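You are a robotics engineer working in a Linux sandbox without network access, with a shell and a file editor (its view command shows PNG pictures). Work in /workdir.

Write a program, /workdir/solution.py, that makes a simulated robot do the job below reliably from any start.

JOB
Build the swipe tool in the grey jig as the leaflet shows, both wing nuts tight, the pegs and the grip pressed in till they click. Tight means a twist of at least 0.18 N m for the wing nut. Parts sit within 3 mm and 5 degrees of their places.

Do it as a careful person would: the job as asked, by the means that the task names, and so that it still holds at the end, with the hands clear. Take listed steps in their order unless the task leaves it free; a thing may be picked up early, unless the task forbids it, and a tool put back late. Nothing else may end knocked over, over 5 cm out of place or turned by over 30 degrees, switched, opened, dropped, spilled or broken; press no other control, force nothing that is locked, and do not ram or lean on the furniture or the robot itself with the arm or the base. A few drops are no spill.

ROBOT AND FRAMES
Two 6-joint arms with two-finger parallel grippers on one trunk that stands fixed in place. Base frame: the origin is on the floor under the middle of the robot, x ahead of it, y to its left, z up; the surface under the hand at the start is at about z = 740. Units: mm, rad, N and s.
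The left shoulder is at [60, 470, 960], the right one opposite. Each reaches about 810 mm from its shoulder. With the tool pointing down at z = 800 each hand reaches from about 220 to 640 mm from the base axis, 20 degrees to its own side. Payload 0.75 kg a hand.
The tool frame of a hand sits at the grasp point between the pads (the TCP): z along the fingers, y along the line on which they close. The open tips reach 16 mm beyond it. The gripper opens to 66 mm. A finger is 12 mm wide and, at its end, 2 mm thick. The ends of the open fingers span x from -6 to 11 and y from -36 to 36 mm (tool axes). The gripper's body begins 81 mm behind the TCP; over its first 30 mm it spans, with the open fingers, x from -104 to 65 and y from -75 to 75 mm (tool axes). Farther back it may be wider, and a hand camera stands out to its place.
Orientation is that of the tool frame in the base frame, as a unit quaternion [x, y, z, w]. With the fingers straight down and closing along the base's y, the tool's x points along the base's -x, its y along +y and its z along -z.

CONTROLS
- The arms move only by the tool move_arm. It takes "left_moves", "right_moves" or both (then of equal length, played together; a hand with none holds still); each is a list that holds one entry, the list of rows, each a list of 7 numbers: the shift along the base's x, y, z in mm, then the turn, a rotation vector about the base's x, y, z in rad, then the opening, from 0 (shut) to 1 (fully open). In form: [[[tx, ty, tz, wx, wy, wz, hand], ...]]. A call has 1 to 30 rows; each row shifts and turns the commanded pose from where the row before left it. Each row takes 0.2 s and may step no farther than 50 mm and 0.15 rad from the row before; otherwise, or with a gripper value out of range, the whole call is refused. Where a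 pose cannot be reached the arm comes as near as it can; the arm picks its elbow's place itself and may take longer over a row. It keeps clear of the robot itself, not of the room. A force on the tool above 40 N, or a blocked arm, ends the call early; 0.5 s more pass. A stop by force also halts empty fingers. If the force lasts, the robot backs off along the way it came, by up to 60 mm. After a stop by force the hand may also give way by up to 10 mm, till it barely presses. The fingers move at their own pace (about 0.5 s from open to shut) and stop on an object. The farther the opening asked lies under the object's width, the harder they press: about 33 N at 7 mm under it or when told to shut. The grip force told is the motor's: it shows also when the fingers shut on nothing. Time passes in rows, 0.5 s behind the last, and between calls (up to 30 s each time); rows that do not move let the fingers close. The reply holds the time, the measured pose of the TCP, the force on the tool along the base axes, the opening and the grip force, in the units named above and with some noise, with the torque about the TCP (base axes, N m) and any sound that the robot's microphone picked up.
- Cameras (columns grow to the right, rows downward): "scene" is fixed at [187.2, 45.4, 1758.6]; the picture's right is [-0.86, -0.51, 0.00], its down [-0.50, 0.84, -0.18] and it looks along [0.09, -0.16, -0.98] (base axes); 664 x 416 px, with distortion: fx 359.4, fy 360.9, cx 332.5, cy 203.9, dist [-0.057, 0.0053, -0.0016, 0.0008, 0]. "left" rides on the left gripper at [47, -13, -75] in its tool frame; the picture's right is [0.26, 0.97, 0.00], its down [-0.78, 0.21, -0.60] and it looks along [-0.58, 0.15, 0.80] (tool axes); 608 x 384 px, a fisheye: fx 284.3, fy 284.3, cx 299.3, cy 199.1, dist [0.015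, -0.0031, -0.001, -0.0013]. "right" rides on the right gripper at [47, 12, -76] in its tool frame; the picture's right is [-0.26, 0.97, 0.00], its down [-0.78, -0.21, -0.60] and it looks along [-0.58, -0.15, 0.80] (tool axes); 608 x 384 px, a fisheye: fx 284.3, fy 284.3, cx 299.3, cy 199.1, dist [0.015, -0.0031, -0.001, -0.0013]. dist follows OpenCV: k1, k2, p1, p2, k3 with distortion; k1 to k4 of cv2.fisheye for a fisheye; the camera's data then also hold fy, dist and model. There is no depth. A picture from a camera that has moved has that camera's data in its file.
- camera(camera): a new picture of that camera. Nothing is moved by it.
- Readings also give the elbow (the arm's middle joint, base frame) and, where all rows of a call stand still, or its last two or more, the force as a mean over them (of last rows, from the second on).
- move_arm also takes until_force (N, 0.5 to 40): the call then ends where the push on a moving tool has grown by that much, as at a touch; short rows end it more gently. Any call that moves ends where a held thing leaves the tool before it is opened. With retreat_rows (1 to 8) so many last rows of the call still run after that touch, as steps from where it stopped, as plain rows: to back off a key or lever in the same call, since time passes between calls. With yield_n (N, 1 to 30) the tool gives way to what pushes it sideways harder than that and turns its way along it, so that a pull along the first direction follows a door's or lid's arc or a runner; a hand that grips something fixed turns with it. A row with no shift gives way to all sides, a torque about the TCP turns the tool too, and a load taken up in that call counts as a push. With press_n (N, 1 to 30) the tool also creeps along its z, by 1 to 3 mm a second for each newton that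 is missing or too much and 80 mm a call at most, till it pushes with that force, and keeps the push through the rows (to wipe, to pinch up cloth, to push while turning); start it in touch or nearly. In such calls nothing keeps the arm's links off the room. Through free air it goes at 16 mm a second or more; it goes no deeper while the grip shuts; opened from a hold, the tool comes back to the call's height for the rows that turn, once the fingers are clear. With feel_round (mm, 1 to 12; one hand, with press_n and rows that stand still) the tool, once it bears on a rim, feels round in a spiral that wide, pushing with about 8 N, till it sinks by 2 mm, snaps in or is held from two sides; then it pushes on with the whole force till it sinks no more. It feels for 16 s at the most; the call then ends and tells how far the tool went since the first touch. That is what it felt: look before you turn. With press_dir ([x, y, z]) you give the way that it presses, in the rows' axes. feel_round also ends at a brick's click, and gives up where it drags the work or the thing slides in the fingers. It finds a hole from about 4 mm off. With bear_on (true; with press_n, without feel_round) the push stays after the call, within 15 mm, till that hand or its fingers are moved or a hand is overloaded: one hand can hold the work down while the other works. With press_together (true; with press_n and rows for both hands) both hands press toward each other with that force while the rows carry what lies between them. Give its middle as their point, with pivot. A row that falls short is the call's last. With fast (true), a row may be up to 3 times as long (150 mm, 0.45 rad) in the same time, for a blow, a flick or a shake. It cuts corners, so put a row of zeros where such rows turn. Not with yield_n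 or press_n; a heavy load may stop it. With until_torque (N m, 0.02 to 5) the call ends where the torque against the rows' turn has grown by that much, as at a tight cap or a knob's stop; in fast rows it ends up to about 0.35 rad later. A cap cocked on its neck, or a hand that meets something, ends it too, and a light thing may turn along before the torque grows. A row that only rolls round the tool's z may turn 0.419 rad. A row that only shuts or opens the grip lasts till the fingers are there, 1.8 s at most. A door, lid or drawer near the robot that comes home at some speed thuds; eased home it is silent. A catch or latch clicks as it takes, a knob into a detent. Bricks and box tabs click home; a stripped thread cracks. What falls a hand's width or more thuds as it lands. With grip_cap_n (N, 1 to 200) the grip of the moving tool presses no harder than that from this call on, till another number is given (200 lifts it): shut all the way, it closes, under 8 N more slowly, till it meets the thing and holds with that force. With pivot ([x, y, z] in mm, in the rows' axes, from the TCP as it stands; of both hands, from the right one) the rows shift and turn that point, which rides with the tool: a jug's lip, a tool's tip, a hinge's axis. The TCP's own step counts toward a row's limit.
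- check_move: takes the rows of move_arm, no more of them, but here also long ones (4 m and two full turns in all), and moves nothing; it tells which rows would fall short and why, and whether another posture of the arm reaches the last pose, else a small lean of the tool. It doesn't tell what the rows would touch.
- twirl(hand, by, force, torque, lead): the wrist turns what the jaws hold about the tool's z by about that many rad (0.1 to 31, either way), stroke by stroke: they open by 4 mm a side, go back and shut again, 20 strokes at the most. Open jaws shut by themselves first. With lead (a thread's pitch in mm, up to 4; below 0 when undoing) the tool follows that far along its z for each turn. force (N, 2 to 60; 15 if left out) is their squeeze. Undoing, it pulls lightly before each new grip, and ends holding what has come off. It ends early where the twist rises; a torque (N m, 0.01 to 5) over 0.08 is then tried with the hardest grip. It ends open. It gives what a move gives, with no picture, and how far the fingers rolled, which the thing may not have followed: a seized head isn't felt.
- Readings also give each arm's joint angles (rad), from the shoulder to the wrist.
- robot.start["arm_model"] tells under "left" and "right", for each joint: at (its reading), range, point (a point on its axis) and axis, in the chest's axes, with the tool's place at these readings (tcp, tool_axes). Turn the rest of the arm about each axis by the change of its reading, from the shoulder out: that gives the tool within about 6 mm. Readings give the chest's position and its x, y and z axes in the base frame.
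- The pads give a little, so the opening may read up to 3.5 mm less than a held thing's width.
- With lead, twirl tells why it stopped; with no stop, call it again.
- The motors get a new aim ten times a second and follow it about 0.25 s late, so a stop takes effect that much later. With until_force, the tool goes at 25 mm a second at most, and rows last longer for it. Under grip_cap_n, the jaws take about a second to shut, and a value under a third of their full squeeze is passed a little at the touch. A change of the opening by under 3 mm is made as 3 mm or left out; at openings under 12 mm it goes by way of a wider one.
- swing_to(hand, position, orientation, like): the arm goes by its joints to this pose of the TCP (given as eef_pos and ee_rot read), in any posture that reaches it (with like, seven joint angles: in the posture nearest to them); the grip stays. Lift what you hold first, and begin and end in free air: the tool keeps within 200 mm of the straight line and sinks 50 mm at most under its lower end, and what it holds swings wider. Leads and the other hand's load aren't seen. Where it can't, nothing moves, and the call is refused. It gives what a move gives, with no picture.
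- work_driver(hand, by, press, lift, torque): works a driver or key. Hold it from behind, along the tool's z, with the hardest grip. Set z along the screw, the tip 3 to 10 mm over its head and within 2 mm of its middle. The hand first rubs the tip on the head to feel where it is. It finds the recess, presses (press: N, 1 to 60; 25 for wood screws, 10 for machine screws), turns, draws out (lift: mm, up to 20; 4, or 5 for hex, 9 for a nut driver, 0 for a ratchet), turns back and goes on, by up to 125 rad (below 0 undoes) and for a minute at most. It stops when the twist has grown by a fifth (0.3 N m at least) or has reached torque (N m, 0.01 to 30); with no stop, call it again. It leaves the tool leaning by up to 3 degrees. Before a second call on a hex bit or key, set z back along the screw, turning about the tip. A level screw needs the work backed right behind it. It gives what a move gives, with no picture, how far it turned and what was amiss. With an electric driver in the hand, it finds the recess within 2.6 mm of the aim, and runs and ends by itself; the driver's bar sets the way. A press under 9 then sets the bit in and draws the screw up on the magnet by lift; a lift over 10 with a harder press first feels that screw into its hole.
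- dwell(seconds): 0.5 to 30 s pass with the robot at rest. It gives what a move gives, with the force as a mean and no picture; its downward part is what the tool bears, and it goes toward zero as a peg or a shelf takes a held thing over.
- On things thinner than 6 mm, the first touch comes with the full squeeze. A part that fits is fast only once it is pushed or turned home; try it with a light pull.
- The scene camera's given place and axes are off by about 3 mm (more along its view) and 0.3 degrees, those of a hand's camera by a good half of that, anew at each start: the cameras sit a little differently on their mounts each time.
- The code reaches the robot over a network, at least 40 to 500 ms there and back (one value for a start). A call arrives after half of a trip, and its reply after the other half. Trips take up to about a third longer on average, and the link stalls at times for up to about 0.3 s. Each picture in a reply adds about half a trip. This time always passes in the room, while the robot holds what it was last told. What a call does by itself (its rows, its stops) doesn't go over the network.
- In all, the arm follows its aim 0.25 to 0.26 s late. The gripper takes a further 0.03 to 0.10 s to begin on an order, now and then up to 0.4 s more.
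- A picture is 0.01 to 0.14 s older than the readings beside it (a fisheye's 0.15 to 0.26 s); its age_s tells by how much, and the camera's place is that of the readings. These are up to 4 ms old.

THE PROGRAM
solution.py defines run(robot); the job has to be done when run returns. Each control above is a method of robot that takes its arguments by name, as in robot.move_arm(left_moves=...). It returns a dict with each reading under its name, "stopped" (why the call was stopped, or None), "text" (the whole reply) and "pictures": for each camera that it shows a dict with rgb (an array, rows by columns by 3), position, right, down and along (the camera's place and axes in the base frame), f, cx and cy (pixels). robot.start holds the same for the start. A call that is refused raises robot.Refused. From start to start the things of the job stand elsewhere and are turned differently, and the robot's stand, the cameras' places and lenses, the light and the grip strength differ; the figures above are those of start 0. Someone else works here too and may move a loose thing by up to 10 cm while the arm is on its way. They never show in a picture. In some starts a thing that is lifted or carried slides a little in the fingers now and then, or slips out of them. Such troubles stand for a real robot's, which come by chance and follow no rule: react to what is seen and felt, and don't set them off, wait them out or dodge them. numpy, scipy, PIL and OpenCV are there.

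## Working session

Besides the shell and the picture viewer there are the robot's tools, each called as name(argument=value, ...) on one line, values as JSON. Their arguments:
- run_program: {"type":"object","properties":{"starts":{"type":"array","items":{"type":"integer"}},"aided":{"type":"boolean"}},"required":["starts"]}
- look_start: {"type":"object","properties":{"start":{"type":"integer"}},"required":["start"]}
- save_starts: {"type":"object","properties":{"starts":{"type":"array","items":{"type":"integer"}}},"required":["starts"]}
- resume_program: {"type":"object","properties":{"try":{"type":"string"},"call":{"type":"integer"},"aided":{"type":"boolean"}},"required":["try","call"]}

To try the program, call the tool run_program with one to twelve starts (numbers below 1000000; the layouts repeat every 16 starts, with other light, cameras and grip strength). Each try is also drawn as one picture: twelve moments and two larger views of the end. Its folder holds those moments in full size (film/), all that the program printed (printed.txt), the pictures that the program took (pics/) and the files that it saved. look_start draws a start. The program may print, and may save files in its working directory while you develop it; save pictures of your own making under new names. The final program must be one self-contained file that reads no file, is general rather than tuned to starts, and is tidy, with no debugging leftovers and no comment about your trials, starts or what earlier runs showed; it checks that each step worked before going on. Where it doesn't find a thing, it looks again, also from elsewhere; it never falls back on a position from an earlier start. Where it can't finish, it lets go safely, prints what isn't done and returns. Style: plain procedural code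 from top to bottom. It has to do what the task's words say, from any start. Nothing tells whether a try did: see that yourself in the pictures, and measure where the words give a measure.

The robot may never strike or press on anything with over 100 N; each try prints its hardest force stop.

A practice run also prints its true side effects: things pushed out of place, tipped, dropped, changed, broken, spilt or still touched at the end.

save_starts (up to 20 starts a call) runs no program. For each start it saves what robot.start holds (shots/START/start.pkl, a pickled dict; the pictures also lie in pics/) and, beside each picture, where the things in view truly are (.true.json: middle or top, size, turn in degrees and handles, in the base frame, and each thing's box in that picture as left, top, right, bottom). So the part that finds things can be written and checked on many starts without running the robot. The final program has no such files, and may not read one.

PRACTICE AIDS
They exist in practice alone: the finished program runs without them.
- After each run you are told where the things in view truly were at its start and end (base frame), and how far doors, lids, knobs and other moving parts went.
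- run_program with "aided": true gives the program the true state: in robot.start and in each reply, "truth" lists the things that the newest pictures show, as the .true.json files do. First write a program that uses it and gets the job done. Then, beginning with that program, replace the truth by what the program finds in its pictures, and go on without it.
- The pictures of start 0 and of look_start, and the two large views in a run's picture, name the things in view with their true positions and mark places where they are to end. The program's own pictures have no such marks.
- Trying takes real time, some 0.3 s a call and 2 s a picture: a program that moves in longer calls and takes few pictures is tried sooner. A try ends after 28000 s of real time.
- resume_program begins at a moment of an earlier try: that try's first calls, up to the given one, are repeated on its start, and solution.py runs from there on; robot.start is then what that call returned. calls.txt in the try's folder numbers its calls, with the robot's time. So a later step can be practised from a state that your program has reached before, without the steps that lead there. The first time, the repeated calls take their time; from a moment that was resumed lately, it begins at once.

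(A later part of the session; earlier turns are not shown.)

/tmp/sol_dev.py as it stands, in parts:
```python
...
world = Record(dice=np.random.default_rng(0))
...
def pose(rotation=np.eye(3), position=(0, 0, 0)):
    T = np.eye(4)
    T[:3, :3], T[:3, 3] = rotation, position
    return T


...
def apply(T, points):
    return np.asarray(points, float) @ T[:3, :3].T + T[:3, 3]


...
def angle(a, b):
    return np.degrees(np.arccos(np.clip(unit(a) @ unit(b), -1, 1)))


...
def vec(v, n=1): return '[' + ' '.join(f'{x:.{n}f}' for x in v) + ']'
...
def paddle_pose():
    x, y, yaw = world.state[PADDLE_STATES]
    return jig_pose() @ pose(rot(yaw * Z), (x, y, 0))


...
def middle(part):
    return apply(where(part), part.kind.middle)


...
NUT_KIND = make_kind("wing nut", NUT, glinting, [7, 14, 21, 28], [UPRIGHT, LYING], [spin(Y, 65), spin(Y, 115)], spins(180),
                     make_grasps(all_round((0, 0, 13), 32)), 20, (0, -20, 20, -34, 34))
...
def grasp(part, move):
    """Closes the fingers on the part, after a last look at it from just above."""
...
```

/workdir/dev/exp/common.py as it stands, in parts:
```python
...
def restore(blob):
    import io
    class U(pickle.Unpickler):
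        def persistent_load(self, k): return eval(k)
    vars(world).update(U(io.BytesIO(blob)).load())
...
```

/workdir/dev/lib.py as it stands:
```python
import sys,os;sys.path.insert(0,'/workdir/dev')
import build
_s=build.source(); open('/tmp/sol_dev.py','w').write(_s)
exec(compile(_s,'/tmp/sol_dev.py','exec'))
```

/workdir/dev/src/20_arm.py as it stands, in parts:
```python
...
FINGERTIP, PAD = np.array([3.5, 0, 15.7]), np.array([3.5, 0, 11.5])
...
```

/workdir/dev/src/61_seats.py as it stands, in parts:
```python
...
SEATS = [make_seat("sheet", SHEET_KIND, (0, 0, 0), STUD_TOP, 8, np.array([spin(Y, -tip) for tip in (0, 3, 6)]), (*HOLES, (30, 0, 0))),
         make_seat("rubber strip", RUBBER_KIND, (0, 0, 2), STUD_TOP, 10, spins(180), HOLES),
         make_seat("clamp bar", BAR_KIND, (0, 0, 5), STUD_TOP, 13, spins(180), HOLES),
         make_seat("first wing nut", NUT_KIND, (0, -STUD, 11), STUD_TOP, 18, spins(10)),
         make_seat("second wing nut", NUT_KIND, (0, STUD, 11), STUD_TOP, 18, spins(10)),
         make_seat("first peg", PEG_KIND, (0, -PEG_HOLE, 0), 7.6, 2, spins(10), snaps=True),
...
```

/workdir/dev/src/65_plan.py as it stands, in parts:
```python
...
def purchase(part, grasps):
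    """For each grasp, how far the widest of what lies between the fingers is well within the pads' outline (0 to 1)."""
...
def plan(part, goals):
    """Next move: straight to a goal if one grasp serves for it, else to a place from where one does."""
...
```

```bash
cd /workdir/dev; cat src/35_shapes.py src/36_parts.py src/37_hand.py src/42_search.py src/45_find.py
```

```text
# ---------------------------------------------------------------- shapes

STUD, PEG_HOLE, GRIP_HOLES = 36.0, 82.0, (-58.0, -122.0)
STUD_TOP, PLATE_TOP, JIG_FOOT = 24.5, -9.0, -21.0


def paddle_shape():
    edges = [edge((15, -91, 0), (15, 91, 0), X), edge((-150, -8, 0), (-150, 8, 0), -X)]
    for s in (-1, 1):
        edges += [edge((-15, 16 * s, 0), (-15, 91 * s, 0), -X), edge((-11, 95 * s, 0), (11, 95 * s, 0), s * Y),
                  edge((-143, 14 * s, 0), (-17, 14 * s, 0), s * Y), hole((0, PEG_HOLE * s, -0.85), 3.35)]
    edges += [hole((x, 0, -0.85), 3.35) for x in GRIP_HOLES]
    solids = [box((-15, 15), (-95, 95), (-8, -1)), box((-150, -15), (-14, 14), (-8, -1))]
    edges = np.vstack(edges)
    edges[:, 17] = 1
    return make_shape(solids + [post(0, STUD * s, 3.5, 0, STUD_TOP) for s in (-1, 1)], edges)


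def jig_shape():
    solids = [box((-168.25, 33.25), (-110.3, 110.3), (JIG_FOOT, -10.9))]
    edges = hull_edges(solids[0], 5, radius=1.75, key=(-0.4, -0.4, -0.2))
    for s in (-1, 1):
        solids += [box((-27, -15), (60 * s, 90 * s), (-8, 0)), box((-14, 14), (95 * s, 105 * s), (-8, 0)),
                   box((-145, -125), (14 * s, 24 * s), (-8, 0))]
    return make_shape(solids, edges[edges[:, 2] > -11])


PADDLE, JIG = paddle_shape(), jig_shape()
PLATE = make_shape([box((-170, 35), (-112, 112), (JIG_FOOT, PLATE_TOP))])
def rounded(x, y, z, corner):
    """Points of a slab with rounded upright corners."""
    centres = box((x[0] + corner, x[1] - corner), (y[0] + corner, y[1] - corner), z)
    return np.vstack([circle(centre, corner * 1.01, 16) for centre in centres])


def strip_shape(x, thickness, key, crease=180):
    """Origin: on the underside, midway between the holes; the length runs along y."""
    edges = [hull_edges(rounded(x, (-65, 65), (0, thickness), 3), 2.5, crease, key=key)]
    edges += [hole((0, STUD * s, thickness), 3.45) for s in (-1, 1)]
    return make_shape([box((x[0] + 0.9, x[1] - 0.9), (-64.1, 64.1), (0, thickness))], np.vstack(edges))


def nut_shape():
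    """Origin: middle of the underside; the wings stand along y."""
    profile = ((5.5, 1.4), (13.6, 5.5), (16, 12.3), (15.1, 18), (10.1, 18), (5.5, 8.1))
    solids = [np.array([(x, y * s, z) for y, z in profile for x in (-1.4, 1.4)]) for s in (-1, 1)]
    solids.append(post(0, 0, 6.85, 0, 8.1))
    edges = [hull_edges(points, crease=70) for points in solids]
    edges += [hole((0, 0, 8.1), 3.2, (1, 0, 0)), hole((0, 0, 0), 3.2, (1, 0, 0), -Z)]
    return make_shape(solids, np.vstack(edges))


def peg_shape():
    """Origin: where the pin leaves the body; the pin points down."""
    solids = [np.vstack([post(0, 0, 7, 0, 21.5), circle((0, 0, 23.3), 6.25), circle((0, 0, 24.05), 4.4)]),
              np.vstack([post(0, 0, 2.9, -6.5, 0), circle((0, 0, -7.6), 1.9)])]
    return make_shape(solids, np.vstack([hull_edges(points, crease=70) for points in solids]))


def grip_shape():
    """Origin: middle of the underside; the length runs along x."""
    body = np.vstack([rounded((inset - 48, 48 - inset), (inset - 13, 13 - inset), (z, 14 - z), 4 - inset)
                      for z, inset in ((-0.1, 3), (1.1, 1.1), (3, 0))])
    solids = [body, post(-32, 0, 2.7, -8, 0), post(32, 0, 2.7, -8, 0)]
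    return make_shape(solids, np.vstack([hull_edges(points, 2, key=(-1.5, 0.75, 0.75)) for points in solids]))


SHEET = strip_shape((-12, 44), 2, (1, -1.2, 0.2))
RUBBER = strip_shape((-10, 10), 3, (-1, 0, 0))
BAR = strip_shape((-11, 11), 6, (0, 0, 0), 70)
NUT, PEG, GRIP = nut_shape(), peg_shape(), grip_shape()


def furniture_shape(solids, unseen=()):
    return make_shape([*solids, *unseen], np.vstack([hull_edges(points, 4, 60) for points in solids]))


def leaflet_shape():
    """Origin: middle of the board's foot; the room behind the board counts as filled."""
    edges = [edge((0, -210, 2), (0, 210, 2), -X, (-X, -X), step=4)]
    edges += [edge((0, y, 0), (0, y, 200), np.sign(y) * Y, (-X, -X), step=4) for y in (-210, 210)]
    return make_shape([box((0.5, 400), (-209.5, 209.5), (0, 335))], np.vstack(edges))


LEAFLET = leaflet_shape()
BLOCK = furniture_shape([box((-90, 90), (-62, 62), (0, 14))], [post(*p, 2.5, 14, 21) for p in box((-60, 60), (-33, 33), (0,))[:, :2]])
REST = furniture_shape([box((-60, 60), (-82, 82), (0, 4))] + [box((43 * s, 53 * s), (-82, 82), (4, 20)) for s in (-1, 1)])
FINGER_SECTIONS = np.array([(-58, -28, 30, 6, 29), (-43, -28, 30, 5, 29), (-35, -22, 22, 4.5, 26),
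                            (-20, -16, 18, 3.3, 20.5), (0, -7, 13, 1.8, 10), (15.7, -2, 9, 0.6, 2)])


def finger_section(z, across=2):
    """Points round one finger at the depth z; y counts outwards from the opening."""
    x0, x1, y0, y1 = [np.interp(z, FINGER_SECTIONS[:, 0], column) for column in FINGER_SECTIONS.T[1:]]
    return box(np.linspace(x0, x1, across), (y0, y1), (z,))


FINGER = make_shape([np.vstack([finger_section(z) for z in depths]) for depths in ((15.7, 0, -20, -35), (-35, -43, -58))])
FINGER_POINTS = np.vstack([finger_section(z, 3) for z in (15.7, 11.5, 7, 3, -2, -8, -14, -20, -28, -36, -45, -58)])
BODY_POINTS = np.vstack([box((-22, 22), np.linspace(-75, 75, 7), (-75, -110)), box((40, 63), (-26, 0, 26), (-72, -105)),
                         box((-104, -80, -55), (-27, 27), (-100, -140)), circle((0, 0, -150), 45, 8),
                         circle((0, 0, -200), 50, 8), circle((0, 0, -245), 40, 8)])


def finger_poses(T, width):
    return [T @ np.diag([1.0, s, 1, 1]) @ shift(0, width / 2, 0) for s in (1, -1)]


def finger_covers(view):
    return [(FINGER, T, 1.2) for T in finger_poses(view.tool, view.width)]


def covers(view):
    """Everything known that can hide something in a view."""
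    things = [(thing.shape, where(thing), 1) for thing in world.parts + world.furniture if thing.shape is not BACKDROP]
    return finger_covers(view) + [(PADDLE, paddle_pose(), 1), (JIG, jig_pose(), 0)] + things
# ---------------------------------------------------------------- searching for a shape's pose

def blur(image, sigma):
    return cv2.GaussianBlur(image, (0, 0), sigma)


def brightness(colours):
    return cv2.transform(colours, np.full((1, 3), 1 / 3))


def edge_field(colours, valid, floor=1e-6):
    """Directions of a picture's edges as vectors of twice their angle, alike for faint and strong edges."""
    colours = blur(colours, 0.7)
    level = blur(brightness(colours), 3)[..., None] + 30
    gx, gy = [cv2.Sobel(colours, -1, *way) / level for way in ((1, 0), (0, 1))]
    xx, yy, xy = [cv2.transform(product, np.ones((1, 3))) for product in (gx * gx, gy * gy, gx * gy)]
    power = xx + yy + 0.7 * blur(xx + yy, 2.5) + max(4 * np.median((xx + yy)[valid][::7]), floor)
    return np.dstack([valid * (xx - yy) / power, valid * 2 * xy / power])


def ridges(field, sigma):
    return blur(field, sigma) - blur(field, 2 * sigma + 2)


@lru_cache(24)
def view_ridges(view, sigma):
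    return ridges(edge_field(np.float32(view.rgb), free_pixels(view)), sigma) * free_pixels(view)[..., None]


def agreement(view, sigma, points, tangents):
    """How well edge samples (x, y, z first, in the camera's frame) agree with the edges in the view."""
    column, row = fisheye(view, *points)
    u, v = np.subtract(fisheye(view, *(points + 0.2 * tangents)), (column, row))
    a, b = np.moveaxis(cv2.remap(view_ridges(view, sigma), column, row, cv2.INTER_NEAREST), -1, 0)
    return (a * (v * v - u * u) - 2 * b * u * v) / (u * u + v * v + 1e-9)


def rough_merits(views, shape, broods, sigma, samples=40):
    """Agreement of the shape's outline at broods of like poses, heedless of what hides it."""
    total, counts = 0, 1
    for view in views:
        T = np.float32(inv(view.pose)[:3] @ broods)
        shown = outlining(shape.edges, -(T[:, 0, None, :, 3] @ T[:, 0, :, :3])[:, 0])
        count = shown.sum(1, keepdims=True)
        picks = count.cumsum()[:, None] - count * (np.arange(samples) + 0.5) / samples
        E = np.float32(shape.edges[shown.nonzero()[1][picks.astype(int)], :6]).swapaxes(1, 2)
        T = np.moveaxis(T, 2, 0)
        points, tangents = T[..., :3] @ E[:, :3] + T[..., 3:], T[..., :3] @ E[:, 3:]
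        values = agreement(view, sigma, points.reshape(3, -1, samples), tangents.reshape(3, -1, samples))
        total, counts = total + count * values.mean(1).reshape(broods.shape[:2]), counts + count
    return total / np.sqrt(counts)


def judge(views, shape, found):
    """Adds to a fit how well its visible edges agree with the views: their mean, and a merit."""
    values = [np.zeros(1)]
    for view in views:
        E, T = visible_edges(view, shape, found.pose), inv(view.pose) @ found.pose
        if len(E):
            points, tangents = np.float32([apply(T, E[:, :3]).T, T[:3, :3] @ E[:, 3:6].T])[..., None]
            values.append(agreement(view, 0.6, points, tangents).ravel())
    values = np.concatenate(values)
    found.match, found.merit = values.mean(), values.sum() / np.sqrt(len(values))
    return found


def search(views, shape, guesses, spread, count=12000, odds=lambda poses: 1):
    """Scatters poses round the guesses by the spread (columns of own-frame twists), breeds the best, and fits the
    winners. The odds weigh each pose by how likely it is beforehand."""
    def breed(poses, copies, scale):
        twists = world.dice.normal(size=(len(poses), copies, 6)) @ spread.T * scale
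        return poses[:, None] @ small(twists * (np.arange(copies) > 0)[:, None])

    broods = breed(guesses, count // len(guesses), 1)
    poses, merits = broods.reshape(-1, 4, 4), (rough_merits(views, shape, broods, 1.5) * odds(broods)).ravel()
    for kept, scale, sigma in ((100, 0.35, 1.5), (60, 0.3, 1.5), (40, 0.25, 1.5), (25, 0.2, 1), (18, 0.15, 1), (12, 0.1, 0.6)):
        broods = breed(poses[merits.argsort()[-kept:]], 30, scale)
        merits = rough_merits(views, shape, broods, sigma) * odds(broods)
        poses, merits = broods[np.arange(kept), merits.argmax(1)], merits.max(1)
    fits = [judge(views, shape, fit(views, shape, T, 0.04 * spread @ spread.T, 6)) for T in poses[merits.argsort()[-8:]]]
    for found in fits:
        found.merit, found.match = np.multiply((found.merit, found.match), odds(found.pose))
    return max(fits, key=lambda found: found.merit)
# ---------------------------------------------------------------- finding the jig

def grid(low, high, height, scale):
    x, y = np.meshgrid(np.arange(low[0], high[0], scale), np.arange(low[1], high[1], scale))
    return np.stack([x, y, 0 * x + height], -1)


def plan_view(view, points):
    """The view's colours at a grid of points, and where they are valid."""
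    uv = np.float32(pixels(view, points))
    return sample(view.rgb, uv), cv2.remap(np.uint8(free_pixels(view)), uv, None, cv2.INTER_NEAREST) > 0


@lru_cache(64)
def free_pixels(view):
    """Mask of the pixels that the hand's own fingers leave free."""
    mask = np.uint8(in_frame(view, np.dstack(np.indices(view.rgb.shape[:2])[::-1]), 0))
    for shape, T, _ in finger_covers(view):
        for solid in shape.solids:
            dense = np.vstack([solid + (np.roll(solid, k, 0) - solid) * s
                               for k in range(1, len(solid)) for s in (0, 0.25, 0.5)])
            cv2.fillConvexPoly(mask, cv2.convexHull(pixels(view, apply(T, dense)).round().astype(np.int32)), 0)
    return cv2.erode(mask, np.ones((7, 7), np.uint8)) > 0


def balanced(colours, valid):
    """Colours relative to the white of the table top."""
    some = colours[valid][::5]
    return colours / np.median(some[some.sum(1) >= np.percentile(some.sum(1), 70)], 0)


def stencil(solids, yaw, half, scale):
    image = np.zeros((2 * half + 1,) * 2, np.float32)
    for solid in solids:
        corners = (solid @ turn(Z, yaw).T)[:, :2] / scale + half
        cv2.fillConvexPoly(image, cv2.convexHull(corners.round().astype(np.int32)), 1)
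    return image


def spot_jig(view):
    """Looks for the wooden T on its grey plate anywhere in a view, and calibrates on it."""
    low, scale = np.array([150, -500]), 4
    colours, valid = plan_view(view, grid(low, (850, 500), TABLE + 18, scale))
    if valid.sum() < 500:
        return False
    r, g, b = np.moveaxis(balanced(colours, valid), -1, 0)
    warmth = (r - b) / (r + b + 0.05)
    wood = np.clip((warmth - 0.1) / 0.1, 0, 1) * valid
    grey = np.clip((0.8 - g) / 0.1, 0, 1) * np.clip((g - 0.2) / 0.1, 0, 1) * (valid - wood)
    guesses = []
    for yaw in range(0, 360, 6):
        paddle, plate = stencil(PADDLE.solids[:2], yaw, 52, scale), stencil(JIG.solids[:1], yaw, 52, scale)
        plate = (plate - paddle).clip(0)
        merit = cv2.filter2D((wood - grey).astype(np.float32), -1, paddle / paddle.sum() - plate / plate.sum(),
                             borderType=cv2.BORDER_CONSTANT)
        guesses.append((merit.max(), yaw, *(low + scale * np.array(cv2.minMaxLoc(merit)[3]))))
    view.covers = finger_covers(view)
    fits = [fit([view], PADDLE, pose(turn(Z, yaw), (x, y, TABLE - JIG_FOOT)), np.diag([12] * 3 + [0.08] * 3) ** 2, 20)
            for _, yaw, x, y in sorted(guesses)[-3:]]
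    fits = [fit([view], PADDLE, found.pose, np.diag([2] * 3 + [0.02] * 3) ** 2, 20) for found in fits]
    found = max(fits, key=lambda found: found.count * found.share)
    view.log.append((sorted(guesses)[-1], found.count, found.share))  # DBG
    if found.count < 90 or found.share < 0.75:
        return False
    if not world.jig_found:
        world.state[JIG_STATES] = *found.pose[:2, 3], TABLE - JIG_FOOT, np.radians(bearing(found.pose[:, 0]))
    used = absorb(view, PADDLE, found)
    world.jig_found |= used
    return used
```

```bash
cd /workdir/dev; time python3 simplan.py "range(16)" 2>&1 | cut -c1-170
```

```text
L0   wing n [ 328 -292] r~ c7.8 20>50 @[-70 -62]t20 | r c0.4 15>15 (2s)
  wing n [ 277 -307] r~ c9.7 0>56 @[-100 62]t34 | r c0.4 20>20 (2s)
  peg [ 428 -200] r c7.2 20>0 @[-70 -62]t90 | r c2.7 30>60 (3s)
  peg [ 307 -200] r c6.9 16>5 @[-70 -62]t90 | r c3.0 30>60 (3s)
L1   wing n [ 588 -126] r~ c15.8 20>20 @[-70 -62]t90 | l~ c7.9 20>50 @[-70 62]t20 | l c0.5 20>20 (3s)
  wing n [334 -65] l~ c8.0 30>40 @[-70 62]t20 | l c0.4 15>15 (2s)
  peg [ 473 -172] r c6.7 0>0 @[-100 -62]t90 | r c2.7 30>60 (2s)
  peg [ 447 -266] r c7.4 5>5 @[-100 -62]t90 | l c2.6 30>60 (2s)
L2   sheet [479 206] l c15.6 40>40 @[-90 0]t0 | r c7.3 40>40 (2s)
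  rubber [475 146] l c8.4 30>30 @[-90 0]t0 | r c3.2 40>40 (1s)
  clamp  [471  93] l~ c12.9 40>40 @[-90 0]t0 | r c6.0 45>45 (2s)
  wing n [ 397 -281] r~ c8.0 20>50 @[-70 -62]t20 | r c0.6 25>25 (1s)
  wing n [ 426 -366] r~ c8.3 20>50 @[-70 -62]t20 | r c0.9 35>35 (1s)
  peg [ 688 -288] r~ c11.3 20>20 @[-70 -62]t90 | r c2.7 30>60 (1s)
  grip [ 618 -226] r~ c19.4 10>35 @[-100 -62]t0 | r c1.1 10>10 (1s)
L3   wing n [ 322 -236] r~ c8.0 0>56 @[-70 -62]t34 | r c0.5 20>20 (2s)
  wing n [ 425 -373] r~ c8.0 20>50 @[-70 62]t20 | l c0.6 25>25 (2s)
  peg [ 600 -206] r c7.6 10>10 @[-70 -62]t90 | r c2.7 30>60 (2s)
L4   sheet [473 213] l c5.5 25>25 @[-90 -0]t0 | r c1.4 30>30 (1s)
  rubber [461 154] l c12.6 40>40 @[-90 0]t0 | r c2.7 30>30 (2s)
  clamp  [451 102] l c6.3 35>35 @[-90 0]t0 | r c1.9 30>30 (2s)
  wing n [ 349 -184] r~ c7.9 20>50 @[-70 -62]t20 | r c0.5 20>20 (1s)
  wing n [ 596 -378] r~ c8.2 0>56 @[-70 -62]t34 | r c0.6 25>25 (1s)
  peg [ 618 -269] r c8.0 0>0 @[-70 -62]t90 | r c2.7 30>60 (1s)
L5   sheet [473 172] l c4.7 35>35 @[-90 -0]t0 | r c0.7 5>5 (2s)
  rubber [476 112] l c15.5 45>45 @[-90 0]t0 | r c4.8 0>0 (2s)
  clamp  [478  59] r c6.6 45>45 (2s)
  wing n [ 452 -255] r~ c15.9 0>0 @[-70 -62]t90 | r~ c7.8 20>50 @[-70 -62]t20 | r c0.4 15>15 (4s)
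  wing n [ 554 -380] r~ c15.3 0>0 @[-70 -62]t90 | r~ c7.9 20>50 @[-70 -62]t20 | r c0.4 20>20 (4s)
  peg [569 -52] r c8.2 20>20 @[-70 -62]t90 | r c2.7 30>60 (2s)
  peg [ 575 -414] r c6.9 0>0 @[-70 -62]t90 | r c2.9 30>60 (2s)
L6   wing n [535 -83] r~ c15.4 10>10 @[-100 -62]t90 | l~ c7.9 20>50 @[-70 62]t20 | l c0.5 20>20 (4s)
  wing n [321 210] l~ c8.1 30>40 @[-70 62]t20 | l c0.4 15>15 (2s)
  peg [ 565 -148] r c7.2 5>5 @[-100 -62]t90 | l c3.3 35>55 (2s)
L7   wing n [ 437 -335] r~ c7.9 20>50 @[-70 -62]t20 | r c0.5 20>20 (2s)
  wing n [ 342 -308] r~ c9.3 0>37 @[-70 62]t20 | l c0.6 25>25 (3s)
  peg [ 298 -222] r c4.3 30>60 (0s)
  grip [ 668 -279] r~ c10.1 30>30 @[-100 -62]t0 | r c0.9 0>0 (2s)
L8   sheet [331 191] l c4.2 25>25 @[-90 0]t0 | r c0.8 15>15 (2s)
  wing n [ 552 -272] r~ c8.7 10>46 @[-70 -62]t34 | r c0.4 15>15 (2s)
  wing n [ 297 -138] r~ c7.9 20>50 @[-70 -62]t20 | r c0.5 20>20 (2s)
  peg [ 523 -393] r c7.3 0>0 @[-70 -62]t90 | r c2.7 30>60 (2s)
  grip [557 -11] l~ c18.0 40>51 @[-70 -62]t0 | r c0.7 0>0 (1s)
L9   wing n [ 475 -157] r~ c12.7 30>54 @[-70 -62]t34 | r c0.5 20>20 (2s)
  wing n [ 395 -368] r~ c8.0 20>50 @[-70 62]t20 | l c0.6 25>25 (2s)
  grip [ 647 -258] r~ c9.5 30>30 @[-100 -62]t0 | r c0.9 0>0 (1s)
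L10   wing n [ 424 -119] r~ c12.9 10>10 @[-100 -62]t79 | r~ c7.8 10>49 @[-70 -62]t20 | r c0.7 30>30 (4s)
  wing n [ 489 -275] r~ c8.0 20>50 @[-100 62]t20 | l c0.6 25>25 (2s)
  peg [602 -62] r~ c11.3 30>30 @[-70 -62]t90 | l c2.7 30>60 (1s)
L11   wing n [633 -50] r~ c16.3 40>40 @[-70 -62]t90 | l~ c8.4 40>50 @[-100 -62]t0 | r c0.7 30>30 (2s)
  wing n [335 -67] r~ c8.1 20>50 @[-100 62]t20 | l c0.6 25>25 (1s)
  peg [ 578 -289] r c6.6 0>0 @[-100 -62]t90 | r c2.7 30>60 (2s)
  peg [ 404 -312] r c7.2 10>10 @[-70 -62]t90 | l c2.7 30>60 (2s)
L12   wing n [590 -80] r~ c14.9 30>30 @[-70 -62]t78 | r~ c7.8 30>48 @[-70 -62]t0 | r c0.7 30>30 (4s)
  wing n [ 517 -124] r~ c9.1 30>54 @[-100 62]t34 | l c0.6 25>25 (1s)
  peg [ 551 -291] r c6.9 0>0 @[-100 -62]t90 | l c2.7 30>60 (2s)
L13   wing n [356 -85] r~ c8.1 20>50 @[-70 -62]t20 | r c0.7 30>30 (2s)
  wing n [ 391 -229] r~ c16.8 10>10 @[-100 -62]t93 | l~ c8.2 20>53 @[-70 62]t20 | l c0.6 25>25 (3s)
  peg [ 384 -171] r~ c8.8 0>0 @[-100 -62]t90 | r c2.7 30>60 (1s)
  peg [ 341 -200] r c6.9 0>0 @[-100 -62]t90 | l c2.7 30>60 (1s)
L14   sheet [444 156] l c4.6 35>35 @[-90 -0]t0 | r c0.7 5>5 (2s)
  wing n [ 556 -306] r~ c15.5 0>0 @[-70 -62]t90 | r~ c7.8 20>50 @[-70 -62]t20 | r c0.4 15>15 (4s)
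  wing n [ 328 -425] r~ c7.9 20>50 @[-70 -62]t20 | r c0.4 20>20 (2s)
  peg [553 -77] r c11.4 15>15 @[-70 -62]t90 | r c2.7 30>60 (2s)
L15   wing n [590 -98] r~ c10.9 30>29 @[-70 -62]t34 | r c0.5 20>20 (2s)
  wing n [ 505 -312] r~ c7.6 30>40 @[-70 62]t20 | l c0.6 25>25 (2s)
  peg [ 562 -214] r c7.3 0>0 @[-70 -62]t90 | r c2.7 30>60 (2s)
real	2m16.485s
user	4m15.144s
sys	0m2.015s
```

```bash
cd /workdir/dev; cat exp/full.py; cat > /tmp/t75.py <<'E'
exec(open('/workdir/dev/lib.py').read())
exec(open('/workdir/dev/exp/common.py').read())
restore(open('/workdir/runs/035_start75/cp_stock.pkl','rb').read())
world.misses=[]
for p in world.parts:
    if p.kind is NUT_KIND:
        m=plan(p,paddle_pose()@SEATS[3].goals)
        T=p.pose@m.grasp
        print(vec(middle(p)),m.arm.name,m.cost,m.loose,m.width,'pad in part',vec(apply(m.grasp,PAD)),'tip z',apply(T,FINGERTIP)[2], 'lean',angle(T[:3,2],-Z), purchase(p,m.grasp[None]))
E
python3 /tmp/t75.py; python3 build.py full
```

```text
@guarded
def run(robot):
    begin(robot)
    try:
        if not RESUME:
            world.tag = 'cal'
            for arm in world.arms: calibrate_arm(arm)
            pin_jig(); world.tag = 'survey'; take_stock(); checkpoint('stock')
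        if not any(p.seat for p in world.parts): persist(clear_the_way)
        for k, seat in enumerate(SEATS):
            if not any(p.seat is seat for p in world.parts):
                persist(fill, seat); checkpoint(f's{k}')
        say('built', world.reply['time_s'], 'calls', world.robot.calls, 'views', len(VIEWS), 'cpu', round(time.process_time()))
    except (Failed, robot.Refused) as trouble:
        say('GIVEN UP', world.tag, trouble)
    recover()
    for arm in world.arms: park(arm)
[335.8 -66.4 746.7] right 8.170175710971264 True 32.068543791208626 pad in part [-3.1 -0.1 10.1] tip z 745.7940984594022 lean 20.000000000314866 [1.]
[634.4 -51.9 746.8] right 16.865649455670216 True 32.01375974977544 pad in part [-3.9 0.0 9.3] tip z 747.5410450904625 lean 40.000000000136595 [0.94]
2123 lines
```

run_program(starts=[82,91,88,74], aided=true)

```text
start 82: the program ran to its end; ended at 5786 s after 2985 calls; force stops 1, the hardest at 43 N; side effects: none; picture: runs/036_start82/film.png
truly, at the start (base frame, mm): swipe sheet middle [479.0, 206.0, 761.0], turned -4.0 degrees; rubber strip middle [475.0, 146.0, 761.0], turned -4.0 degrees; clamp bar middle [471.0, 93.0, 763.0], turned -4.0 degrees; wing nut middle [397.0, -281.0, 747.0], turned 126.0 degrees; wing nut middle [426.0, -366.0, 747.0], turned -127.0 degrees; guide peg middle [468.0, -418.0, 747.0], turned 151.0 degrees; guide peg middle [688.0, -291.0, 747.0], turned 89.0 degrees; teal grip middle [618.0, -224.0, 750.0], turned -87.0 degrees; strip rest middle [475.0, 156.0, 750.0], turned -94.0 degrees; swipe paddle middle [528.0, -75.0, 768.0], turned -90.0 degrees; parts block middle [588.0, -302.0, 750.0], turned -87.0 degrees
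truly, at the end (base frame, mm): swipe sheet middle [611.0, -75.0, 762.0], turned -90.0 degrees; rubber strip middle [595.0, -75.0, 764.0], turned -90.0 degrees; clamp bar middle [596.0, -75.0, 769.0], turned 90.0 degrees; wing nut middle [595.0, -39.0, 781.0], turned -93.0 degrees; wing nut middle [595.0, -111.0, 781.0], turned 78.0 degrees; guide peg middle [595.0, 8.0, 769.0], turned -177.0 degrees; guide peg middle [595.0, -157.0, 769.0], turned -80.0 degrees; teal grip middle [523.0, -10.0, 765.0], turned 135.0 degrees; parts block middle [587.0, -302.0, 750.0], turned -87.0 degrees; strip rest middle [475.0, 156.0, 750.0], turned -94.0 degrees; teal t-shirt middle [553.0, -720.0, 770.0], its own corners (two of the hem, then the upper outer ends) [[476.0, -699.0, 742.0], [542.0, -749.0, 745.0], [541.0, -806.0, 741.0], [498.0, -631.0, 741.0]], the middle of its top edge [652.0, -745.0, 749.0], 17% lying open
GIVEN UP grip a part keeps coming to lie wrongly

start 91: the program ran to its end; ended at 4124 s after 2369 calls; force stops 0; side effects: none; picture: runs/036_start91/film.png
truly, at the start (base frame, mm): swipe sheet middle [450.0, 316.0, 761.0], turned 14.0 degrees; rubber strip middle [465.0, 258.0, 761.0], turned 14.0 degrees; clamp bar middle [477.0, 207.0, 763.0], turned 14.0 degrees; wing nut middle [633.0, -50.0, 747.0], turned 141.0 degrees; wing nut middle [335.0, -67.0, 747.0], turned 7.0 degrees; guide peg middle [577.0, -292.0, 747.0], turned 63.0 degrees; guide peg middle [406.0, -315.0, 747.0], turned 101.0 degrees; teal grip middle [445.0, -299.0, 753.0], turned -2.0 degrees; strip rest middle [462.0, 268.0, 750.0], turned -76.0 degrees; swipe paddle middle [477.0, 25.0, 768.0], turned -90.0 degrees; parts block middle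 [490.0, -190.0, 750.0], turned -90.0 degrees
truly, at the end (base frame, mm): swipe sheet middle [561.0, 24.0, 762.0], turned -90.0 degrees; rubber strip middle [545.0, 25.0, 764.0], turned -90.0 degrees; clamp bar middle [545.0, 25.0, 769.0], turned -90.0 degrees; wing nut middle [545.0, -11.0, 781.0], turned 89.0 degrees; wing nut middle [545.0, 61.0, 781.0], turned 6.0 degrees; guide peg middle [545.0, -57.0, 769.0], turned -117.0 degrees; guide peg middle [544.0, 107.0, 769.0], turned -37.0 degrees; teal grip middle [455.0, 25.0, 764.0], turned 90.0 degrees; teal t-shirt middle [504.0, -620.0, 770.0], its own corners (two of the hem, then the upper outer ends) [[426.0, -599.0, 742.0], [492.0, -649.0, 745.0], [491.0, -706.0, 741.0], [448.0, -531.0, 741.0]], the middle of its top edge [602.0, -645.0, 749.0], 17% lying open; strip rest middle [462.0, 268.0, 750.0], turned -76.0 degrees; parts block middle [490.0, -190.0, 750.0], turned -90.0 degrees
built 4111.7 calls 2364 views 384 cpu 318

start 88: the program ran to its end; ended at 2672 s after 1373 calls; force stops 0; side effects: none; picture: runs/036_start88/film.png
truly, at the start (base frame, mm): swipe sheet middle [332.0, 191.0, 761.0], turned 4.0 degrees; rubber strip middle [336.0, 132.0, 761.0], turned 4.0 degrees; clamp bar middle [340.0, 79.0, 763.0], turned 4.0 degrees; wing nut middle [297.0, -138.0, 747.0], turned -91.0 degrees; wing nut middle [551.0, -272.0, 747.0], turned 131.0 degrees; guide peg middle [526.0, -395.0, 747.0], turned 161.0 degrees; guide peg middle [308.0, -335.0, 747.0], turned 29.0 degrees; teal grip middle [555.0, -11.0, 750.0], turned 10.0 degrees; parts block middle [438.0, -298.0, 750.0], turned -94.0 degrees; strip rest middle [335.0, 142.0, 750.0], turned -86.0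 degrees; swipe paddle middle [428.0, -75.0, 768.0], turned -90.0 degrees; teal t-shirt middle [453.0, -720.0, 770.0], its own corners (two of the hem, then the upper outer ends) [[376.0, -699.0, 742.0], [442.0, -749.0, 745.0], [441.0, -806.0, 741.0], [398.0, -631.0, 741.0]], the middle of its top edge [552.0, -745.0, 749.0], 17% lying open
truly, at the end (base frame, mm): swipe sheet middle [510.0, -76.0, 762.0], turned -90.0 degrees; rubber strip middle [494.0, -75.0, 764.0], turned 90.0 degrees; clamp bar middle [494.0, -76.0, 769.0], turned 90.0 degrees; wing nut middle [495.0, -39.0, 781.0], turned 118.0 degrees; wing nut middle [495.0, -111.0, 781.0], turned 110.0 degrees; guide peg middle [495.0, -157.0, 769.0], turned -57.0 degrees; guide peg middle [497.0, 5.0, 771.0], turned -176.0 degrees; teal grip middle [405.0, -75.0, 764.0], turned 90.0 degrees; parts block middle [438.0, -298.0, 750.0], turned -94.0 degrees; teal t-shirt middle [453.0, -720.0, 770.0], its own corners (two of the hem, then the upper outer ends) [[376.0, -699.0, 742.0], [442.0, -749.0, 745.0], [441.0, -806.0, 741.0], [398.0, -631.0, 741.0]], the middle of its top edge [552.0, -745.0, 749.0], 17% lying open; strip rest middle [335.0, 141.0, 750.0], turned -86.0 degrees
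built 2660.8 calls 1368 views 226 cpu 195

start 74: the program ran to its end; ended at 1100 s after 437 calls; force stops 0; side effects: none; picture: runs/036_start74/film.png
truly, at the start (base frame, mm): swipe sheet middle [449.0, 306.0, 761.0], turned 13.0 degrees; rubber strip middle [463.0, 248.0, 761.0], turned 13.0 degrees; clamp bar middle [475.0, 197.0, 763.0], turned 13.0 degrees; wing nut middle [489.0, -275.0, 747.0], turned -20.0 degrees; wing nut middle [424.0, -119.0, 749.0], turned 114.0 degrees; guide peg middle [523.0, -97.0, 747.0], turned -99.0 degrees; guide peg middle [605.0, -61.0, 747.0], turned -159.0 degrees; teal grip middle [332.0, -151.0, 751.0], turned -118.0 degrees; strip rest middle [460.0, 258.0, 750.0], turned -77.0 degrees; swipe paddle middle [478.0, 25.0, 768.0], turned -90.0 degrees; parts block middle [490.0, -190.0, 750.0], turned -90.0 degrees
truly, at the end (base frame, mm): swipe sheet middle [610.0, 27.0, 747.0], turned -94.0 degrees; rubber strip middle [463.0, 248.0, 761.0], turned 13.0 degrees; clamp bar middle [475.0, 197.0, 763.0], turned 13.0 degrees; wing nut middle [489.0, -275.0, 747.0], turned -20.0 degrees; wing nut middle [424.0, -119.0, 749.0], turned 114.0 degrees; guide peg middle [523.0, -97.0, 747.0], turned -99.0 degrees; guide peg middle [480.0, -36.0, 759.0], turned 160.0 degrees; teal grip middle [332.0, -151.0, 751.0], turned -118.0 degrees; teal t-shirt middle [503.0, -620.0, 770.0], its own corners (two of the hem, then the upper outer ends) [[426.0, -599.0, 742.0], [492.0, -649.0, 745.0], [491.0, -706.0, 741.0], [448.0, -531.0, 741.0]], the middle of its top edge [602.0, -645.0, 749.0], 17% lying open; strip rest middle [460.0, 258.0, 750.0], turned -77.0 degrees; parts block middle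 [490.0, -190.0, 750.0], turned -90.0 degrees
GIVEN UP sheet no hand can take the sheet where it lies
```

```bash
cd /workdir/runs; ls | tail -5; grep -v '^         ~\|checkpoint\|push ' 036_start74/debug.txt | cut -c1-200 | tail -70
```

```text
035_start75
036_start74
036_start82
036_start88
036_start91
#192 v77   hand 0.92 0.31 3.8  [-1.2 0.1 2.1 0.2 -6.1 0.4] cal true[-0 1 -0] tilt 3
#194 v78   hand 0.92 0.33 4.0  [-1.3 0.1 2.1 0.1 -6.2 0.3] cal true[-1 0 -1] tilt 0
#204 v78   over (0, 0) err 0.3 [-0.1 -0.3 27.0] tilt 0.1 yaw 0.1 F [-15 9 5] true[-0 0 1] tilt 1
     felt [-0.2 1.7 -0.1 2.9 -0.2 0.1 -0.0]
#212 v79   hand 0.93 0.31 3.7  [-0.8 0.2 1.8 -0.1 -5.8 0.2] cal true[-1 0 0] tilt 1
#212 v79   over down err 0.0 [0.4 -1.2 23.6] tilt 0.7 yaw 0.0 F [-10 7 5] true[-1 0 0] tilt 1
#215 v80   hand 0.91 0.33 4.0  [-0.8 0.1 1.6 -0.3 -5.8 0.0] cal true[-1 -0 -1] tilt 2
#219 v81   hand 0.90 0.32 3.9  [-0.4 0.1 1.5 -0.3 -5.4 -0.2] cal true[-1 -0 -0] tilt 1
#222 v81   over (0, 0) err 0.4 [-0.4 0.1 27.0] tilt 0.0 yaw 0.1 F [-15 9 5] true[0 -0 -0] tilt 2
     felt [0.8 -0.0 0.8 1.1 0.9 0.1 -0.0]
#230 v82   hand 0.96 0.31 3.6  [-0.1 0.1 1.2 -0.4 -5.0 -0.3] cal true[0 -0 0] tilt 1
#230 v82   over down err 0.0 [0.7 -1.1 23.7] tilt 0.8 yaw 0.1 F [-2 2 5] true[0 -0 0] tilt 1
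#233 v83   hand 0.87 0.32 3.9  [-0.2 0.1 1.1 -0.5 -4.8 -0.3] cal true[-0 -0 1] tilt 2
#237 v84   hand 0.90 0.32 3.9  [0.6 -0.1 1.5 0.0 -5.0 -1.3] cal true[-0 0 -0] tilt 2
#243 v84   over (0.9, 0) err 0.2 [-0.6 -0.6 27.3] tilt 0.1 yaw 0.0 F [-10 6 4] true[-1 -0 -0] tilt 2
     felt [1.2 -0.0 0.1 2.3 -0.0 0.2 0.1]
#251 v85   hand 0.94 0.31 3.6  [0.9 -0.0 1.4 0.0 -4.7 -1.2] cal true[-1 -0 -1] tilt 1
#251 v85   over down err 0.0 [0.6 -1.6 23.6] tilt 0.6 yaw -0.0 F [-6 4 4] true[-1 -0 -1] tilt 1
#254 v86   hand 0.92 0.31 3.7  [0.6 -0.1 1.3 -0.2 -4.2 -1.3] cal true[-0 0 0] tilt 3
#257 v87   hand 0.88 0.32 3.8  [1.0 -0.1 1.4 0.0 -4.5 -1.3] cal true[-1 -0 -0] tilt 2
#259 v87   over (-0.9, 0) err 0.4 [0.5 0.9 25.6] tilt 0.4 yaw -0.2 F [-19 11 5] true[-1 0 -0] tilt 2
     felt [-0.1 0.3 0.9 0.3 0.2 -0.1]
#266 v88   hand 0.93 0.31 3.6  [1.1 -0.1 1.4 0.0 -3.7 -1.3] cal true[0 0 -0] tilt 2
#266 v88   over down err 0.0 [1.8 -1.1 24.1] tilt 1.3 yaw -0.3 F [1 2 4] true[0 0 -0] tilt 2
#269 v89   hand 0.86 0.30 3.6  [0.9 -0.1 1.3 -0.0 -3.9 -1.3] cal true[-0 -1 0] tilt 3
#273 v90   hand 0.91 0.33 4.0  [0.7 -0.0 1.5 -0.2 -3.2 -0.9] cal true[0 0 -0] tilt 1
#275 v90   over (0, 0.8) err 0.1 [0.6 -0.5 27.1] tilt 0.1 yaw 0.0 F [-19 11 5] true[-1 0 -0] tilt 1
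     felt [1.5 -0.0 -0.3 0.4]
#280 v91   hand 0.93 0.32 3.8  [0.7 -0.0 1.6 -0.1 -3.2 -0.8] cal true[-0 0 -0] tilt 1
#280 v91   over down err 0.0 [1.3 -2.3 25.3] tilt 0.5 yaw -0.1 F [-3 2 4] true[-0 0 -0] tilt 1
#283 v92   hand 0.91 0.33 4.0  [0.8 -0.0 1.5 -0.2 -3.2 -0.9] cal true[0 0 0] tilt 2
#287 v93   hand 0.93 0.33 3.9  [1.0 -0.1 1.4 -0.4 -2.6 -1.2] cal true[0 0 -0] tilt 2
#293 v93   over (0, -0.8) err 0.4 [-0.4 0.2 27.8] tilt 0.2 yaw 0.2 F [-7 5 4] true[-1 -0 0] tilt 2
     felt [1.3 -0.1 1.6 -0.0 0.3 0.7]
#300 v94   hand 0.93 0.31 3.7  [1.4 -0.0 1.1 -0.3 -1.9 -1.2] cal true[-0 0 -1] tilt 2
#300 v94   over down err 0.0 [0.3 -1.6 24.5] tilt 1.4 yaw 0.0 F [8 -4 3] true[-0 0 -1] tilt 2
#303 v95   hand 0.85 0.30 3.5  [1.0 -0.0 1.1 -0.4 -2.1 -1.0] cal true[-0 0 0] tilt 2
#307 v96   hand 0.88 0.31 3.7  [1.9 -0.1 1.2 -0.2 -1.9 -1.6] cal true[-0 -0 -1] tilt 3
#313 v96   over (1.8, 0) err 0.2 [-1.2 -1.4 27.5] tilt 0.2 yaw -0.0 F [-12 8 5] true[0 0 0] tilt 3
Trying again: stopped in row 1 (left hand): the held thing left the tool.
#333 v99 locate sheet l [14 -4 21] n 3 belief 0.11 (0.07 1.7 0.18) moved [-1 -1 2] tilt 4 true[52 7 -37] tilt 11
#360 v111 locate sheet l [66 2 -13] n 3 belief 1.77 (0.28 6.2 0.71) moved [-1 -0 -0] tilt 11 true[-1 0 -0] tilt 11
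#360 v111 == sheet [66 2 -14] loose  
Trying again: no hand can take the sheet where it lies.
#369 v114 locate sheet l [66 1 -14] n 3 belief 1.77 (0.27 6.0 0.71) moved [0 0 0] tilt 11 true[-1 0 -0] tilt 11
#369 v114 == sheet [66 2 -14] loose  
Trying again: no hand can take the sheet where it lies.
#378 v117 locate sheet l [66 2 -14] n 3 belief 1.58 (0.28 6.3 0.67) moved [0 -0 -0] tilt 11 true[-1 1 0] tilt 11
#378 v117 == sheet [66 1 -14] loose  
Trying again: no hand can take the sheet where it lies.
#387 v120 locate sheet l [66 1 -14] n 3 belief 1.88 (0.28 6.2 0.73) moved [-0 0 0] tilt 11 true[-1 0 -0] tilt 11
#387 v120 == sheet [66 1 -14] loose  
Trying again: no hand can take the sheet where it lies.
   restart in drive [4.1 3.5 6.8 0.0 -0.7 2.5]
#396 v123 locate sheet l [66 1 -14] n 3 belief 1.83 (0.27 6.0 0.72) moved [-0 0 0] tilt 11 true[-1 0 -0] tilt 11
#396 v123 == sheet [66 2 -14] loose  
Trying again: no hand can take the sheet where it lies.
   restart in drive [0.2 -6.1 1.2 -0.9 -0.0 -2.6]
   restart in drive [1.6 4.3 6.0 1.0 0.6 2.1]
#405 v126 locate sheet l [66 2 -14] n 3 belief 2.05 (0.27 5.8 0.76) moved [0 -0 -0] tilt 11 true[-1 0 -0] tilt 11
#405 v126 == sheet [66 2 -14] loose  
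Trying again: no hand can take the sheet where it lies.
#414 v129 locate sheet l [66 2 -14] n 3 belief 1.82 (0.29 6.5 0.72) moved [-0 -0 -0] tilt 11 true[-1 1 -0] tilt 11
#414 v129 == sheet [66 1 -14] loose  
Trying again: no hand can take the sheet where it lies.
#423 v132 locate sheet l [66 1 -14] n 3 belief 1.78 (0.26 5.8 0.71) moved [-0 0 0] tilt 11 true[-1 1 -0] tilt 11
#423 v132 == sheet [66 1 -14] loose  
Trying again: no hand can take the sheet where it lies.
#432 v135 locate sheet l [66 1 -14] n 3 belief 1.74 (0.27 6.0 0.70) moved [-0 0 0] tilt 11 true[-1 1 -0] tilt 11
#432 v135 == sheet [66 1 -14] loose  
```

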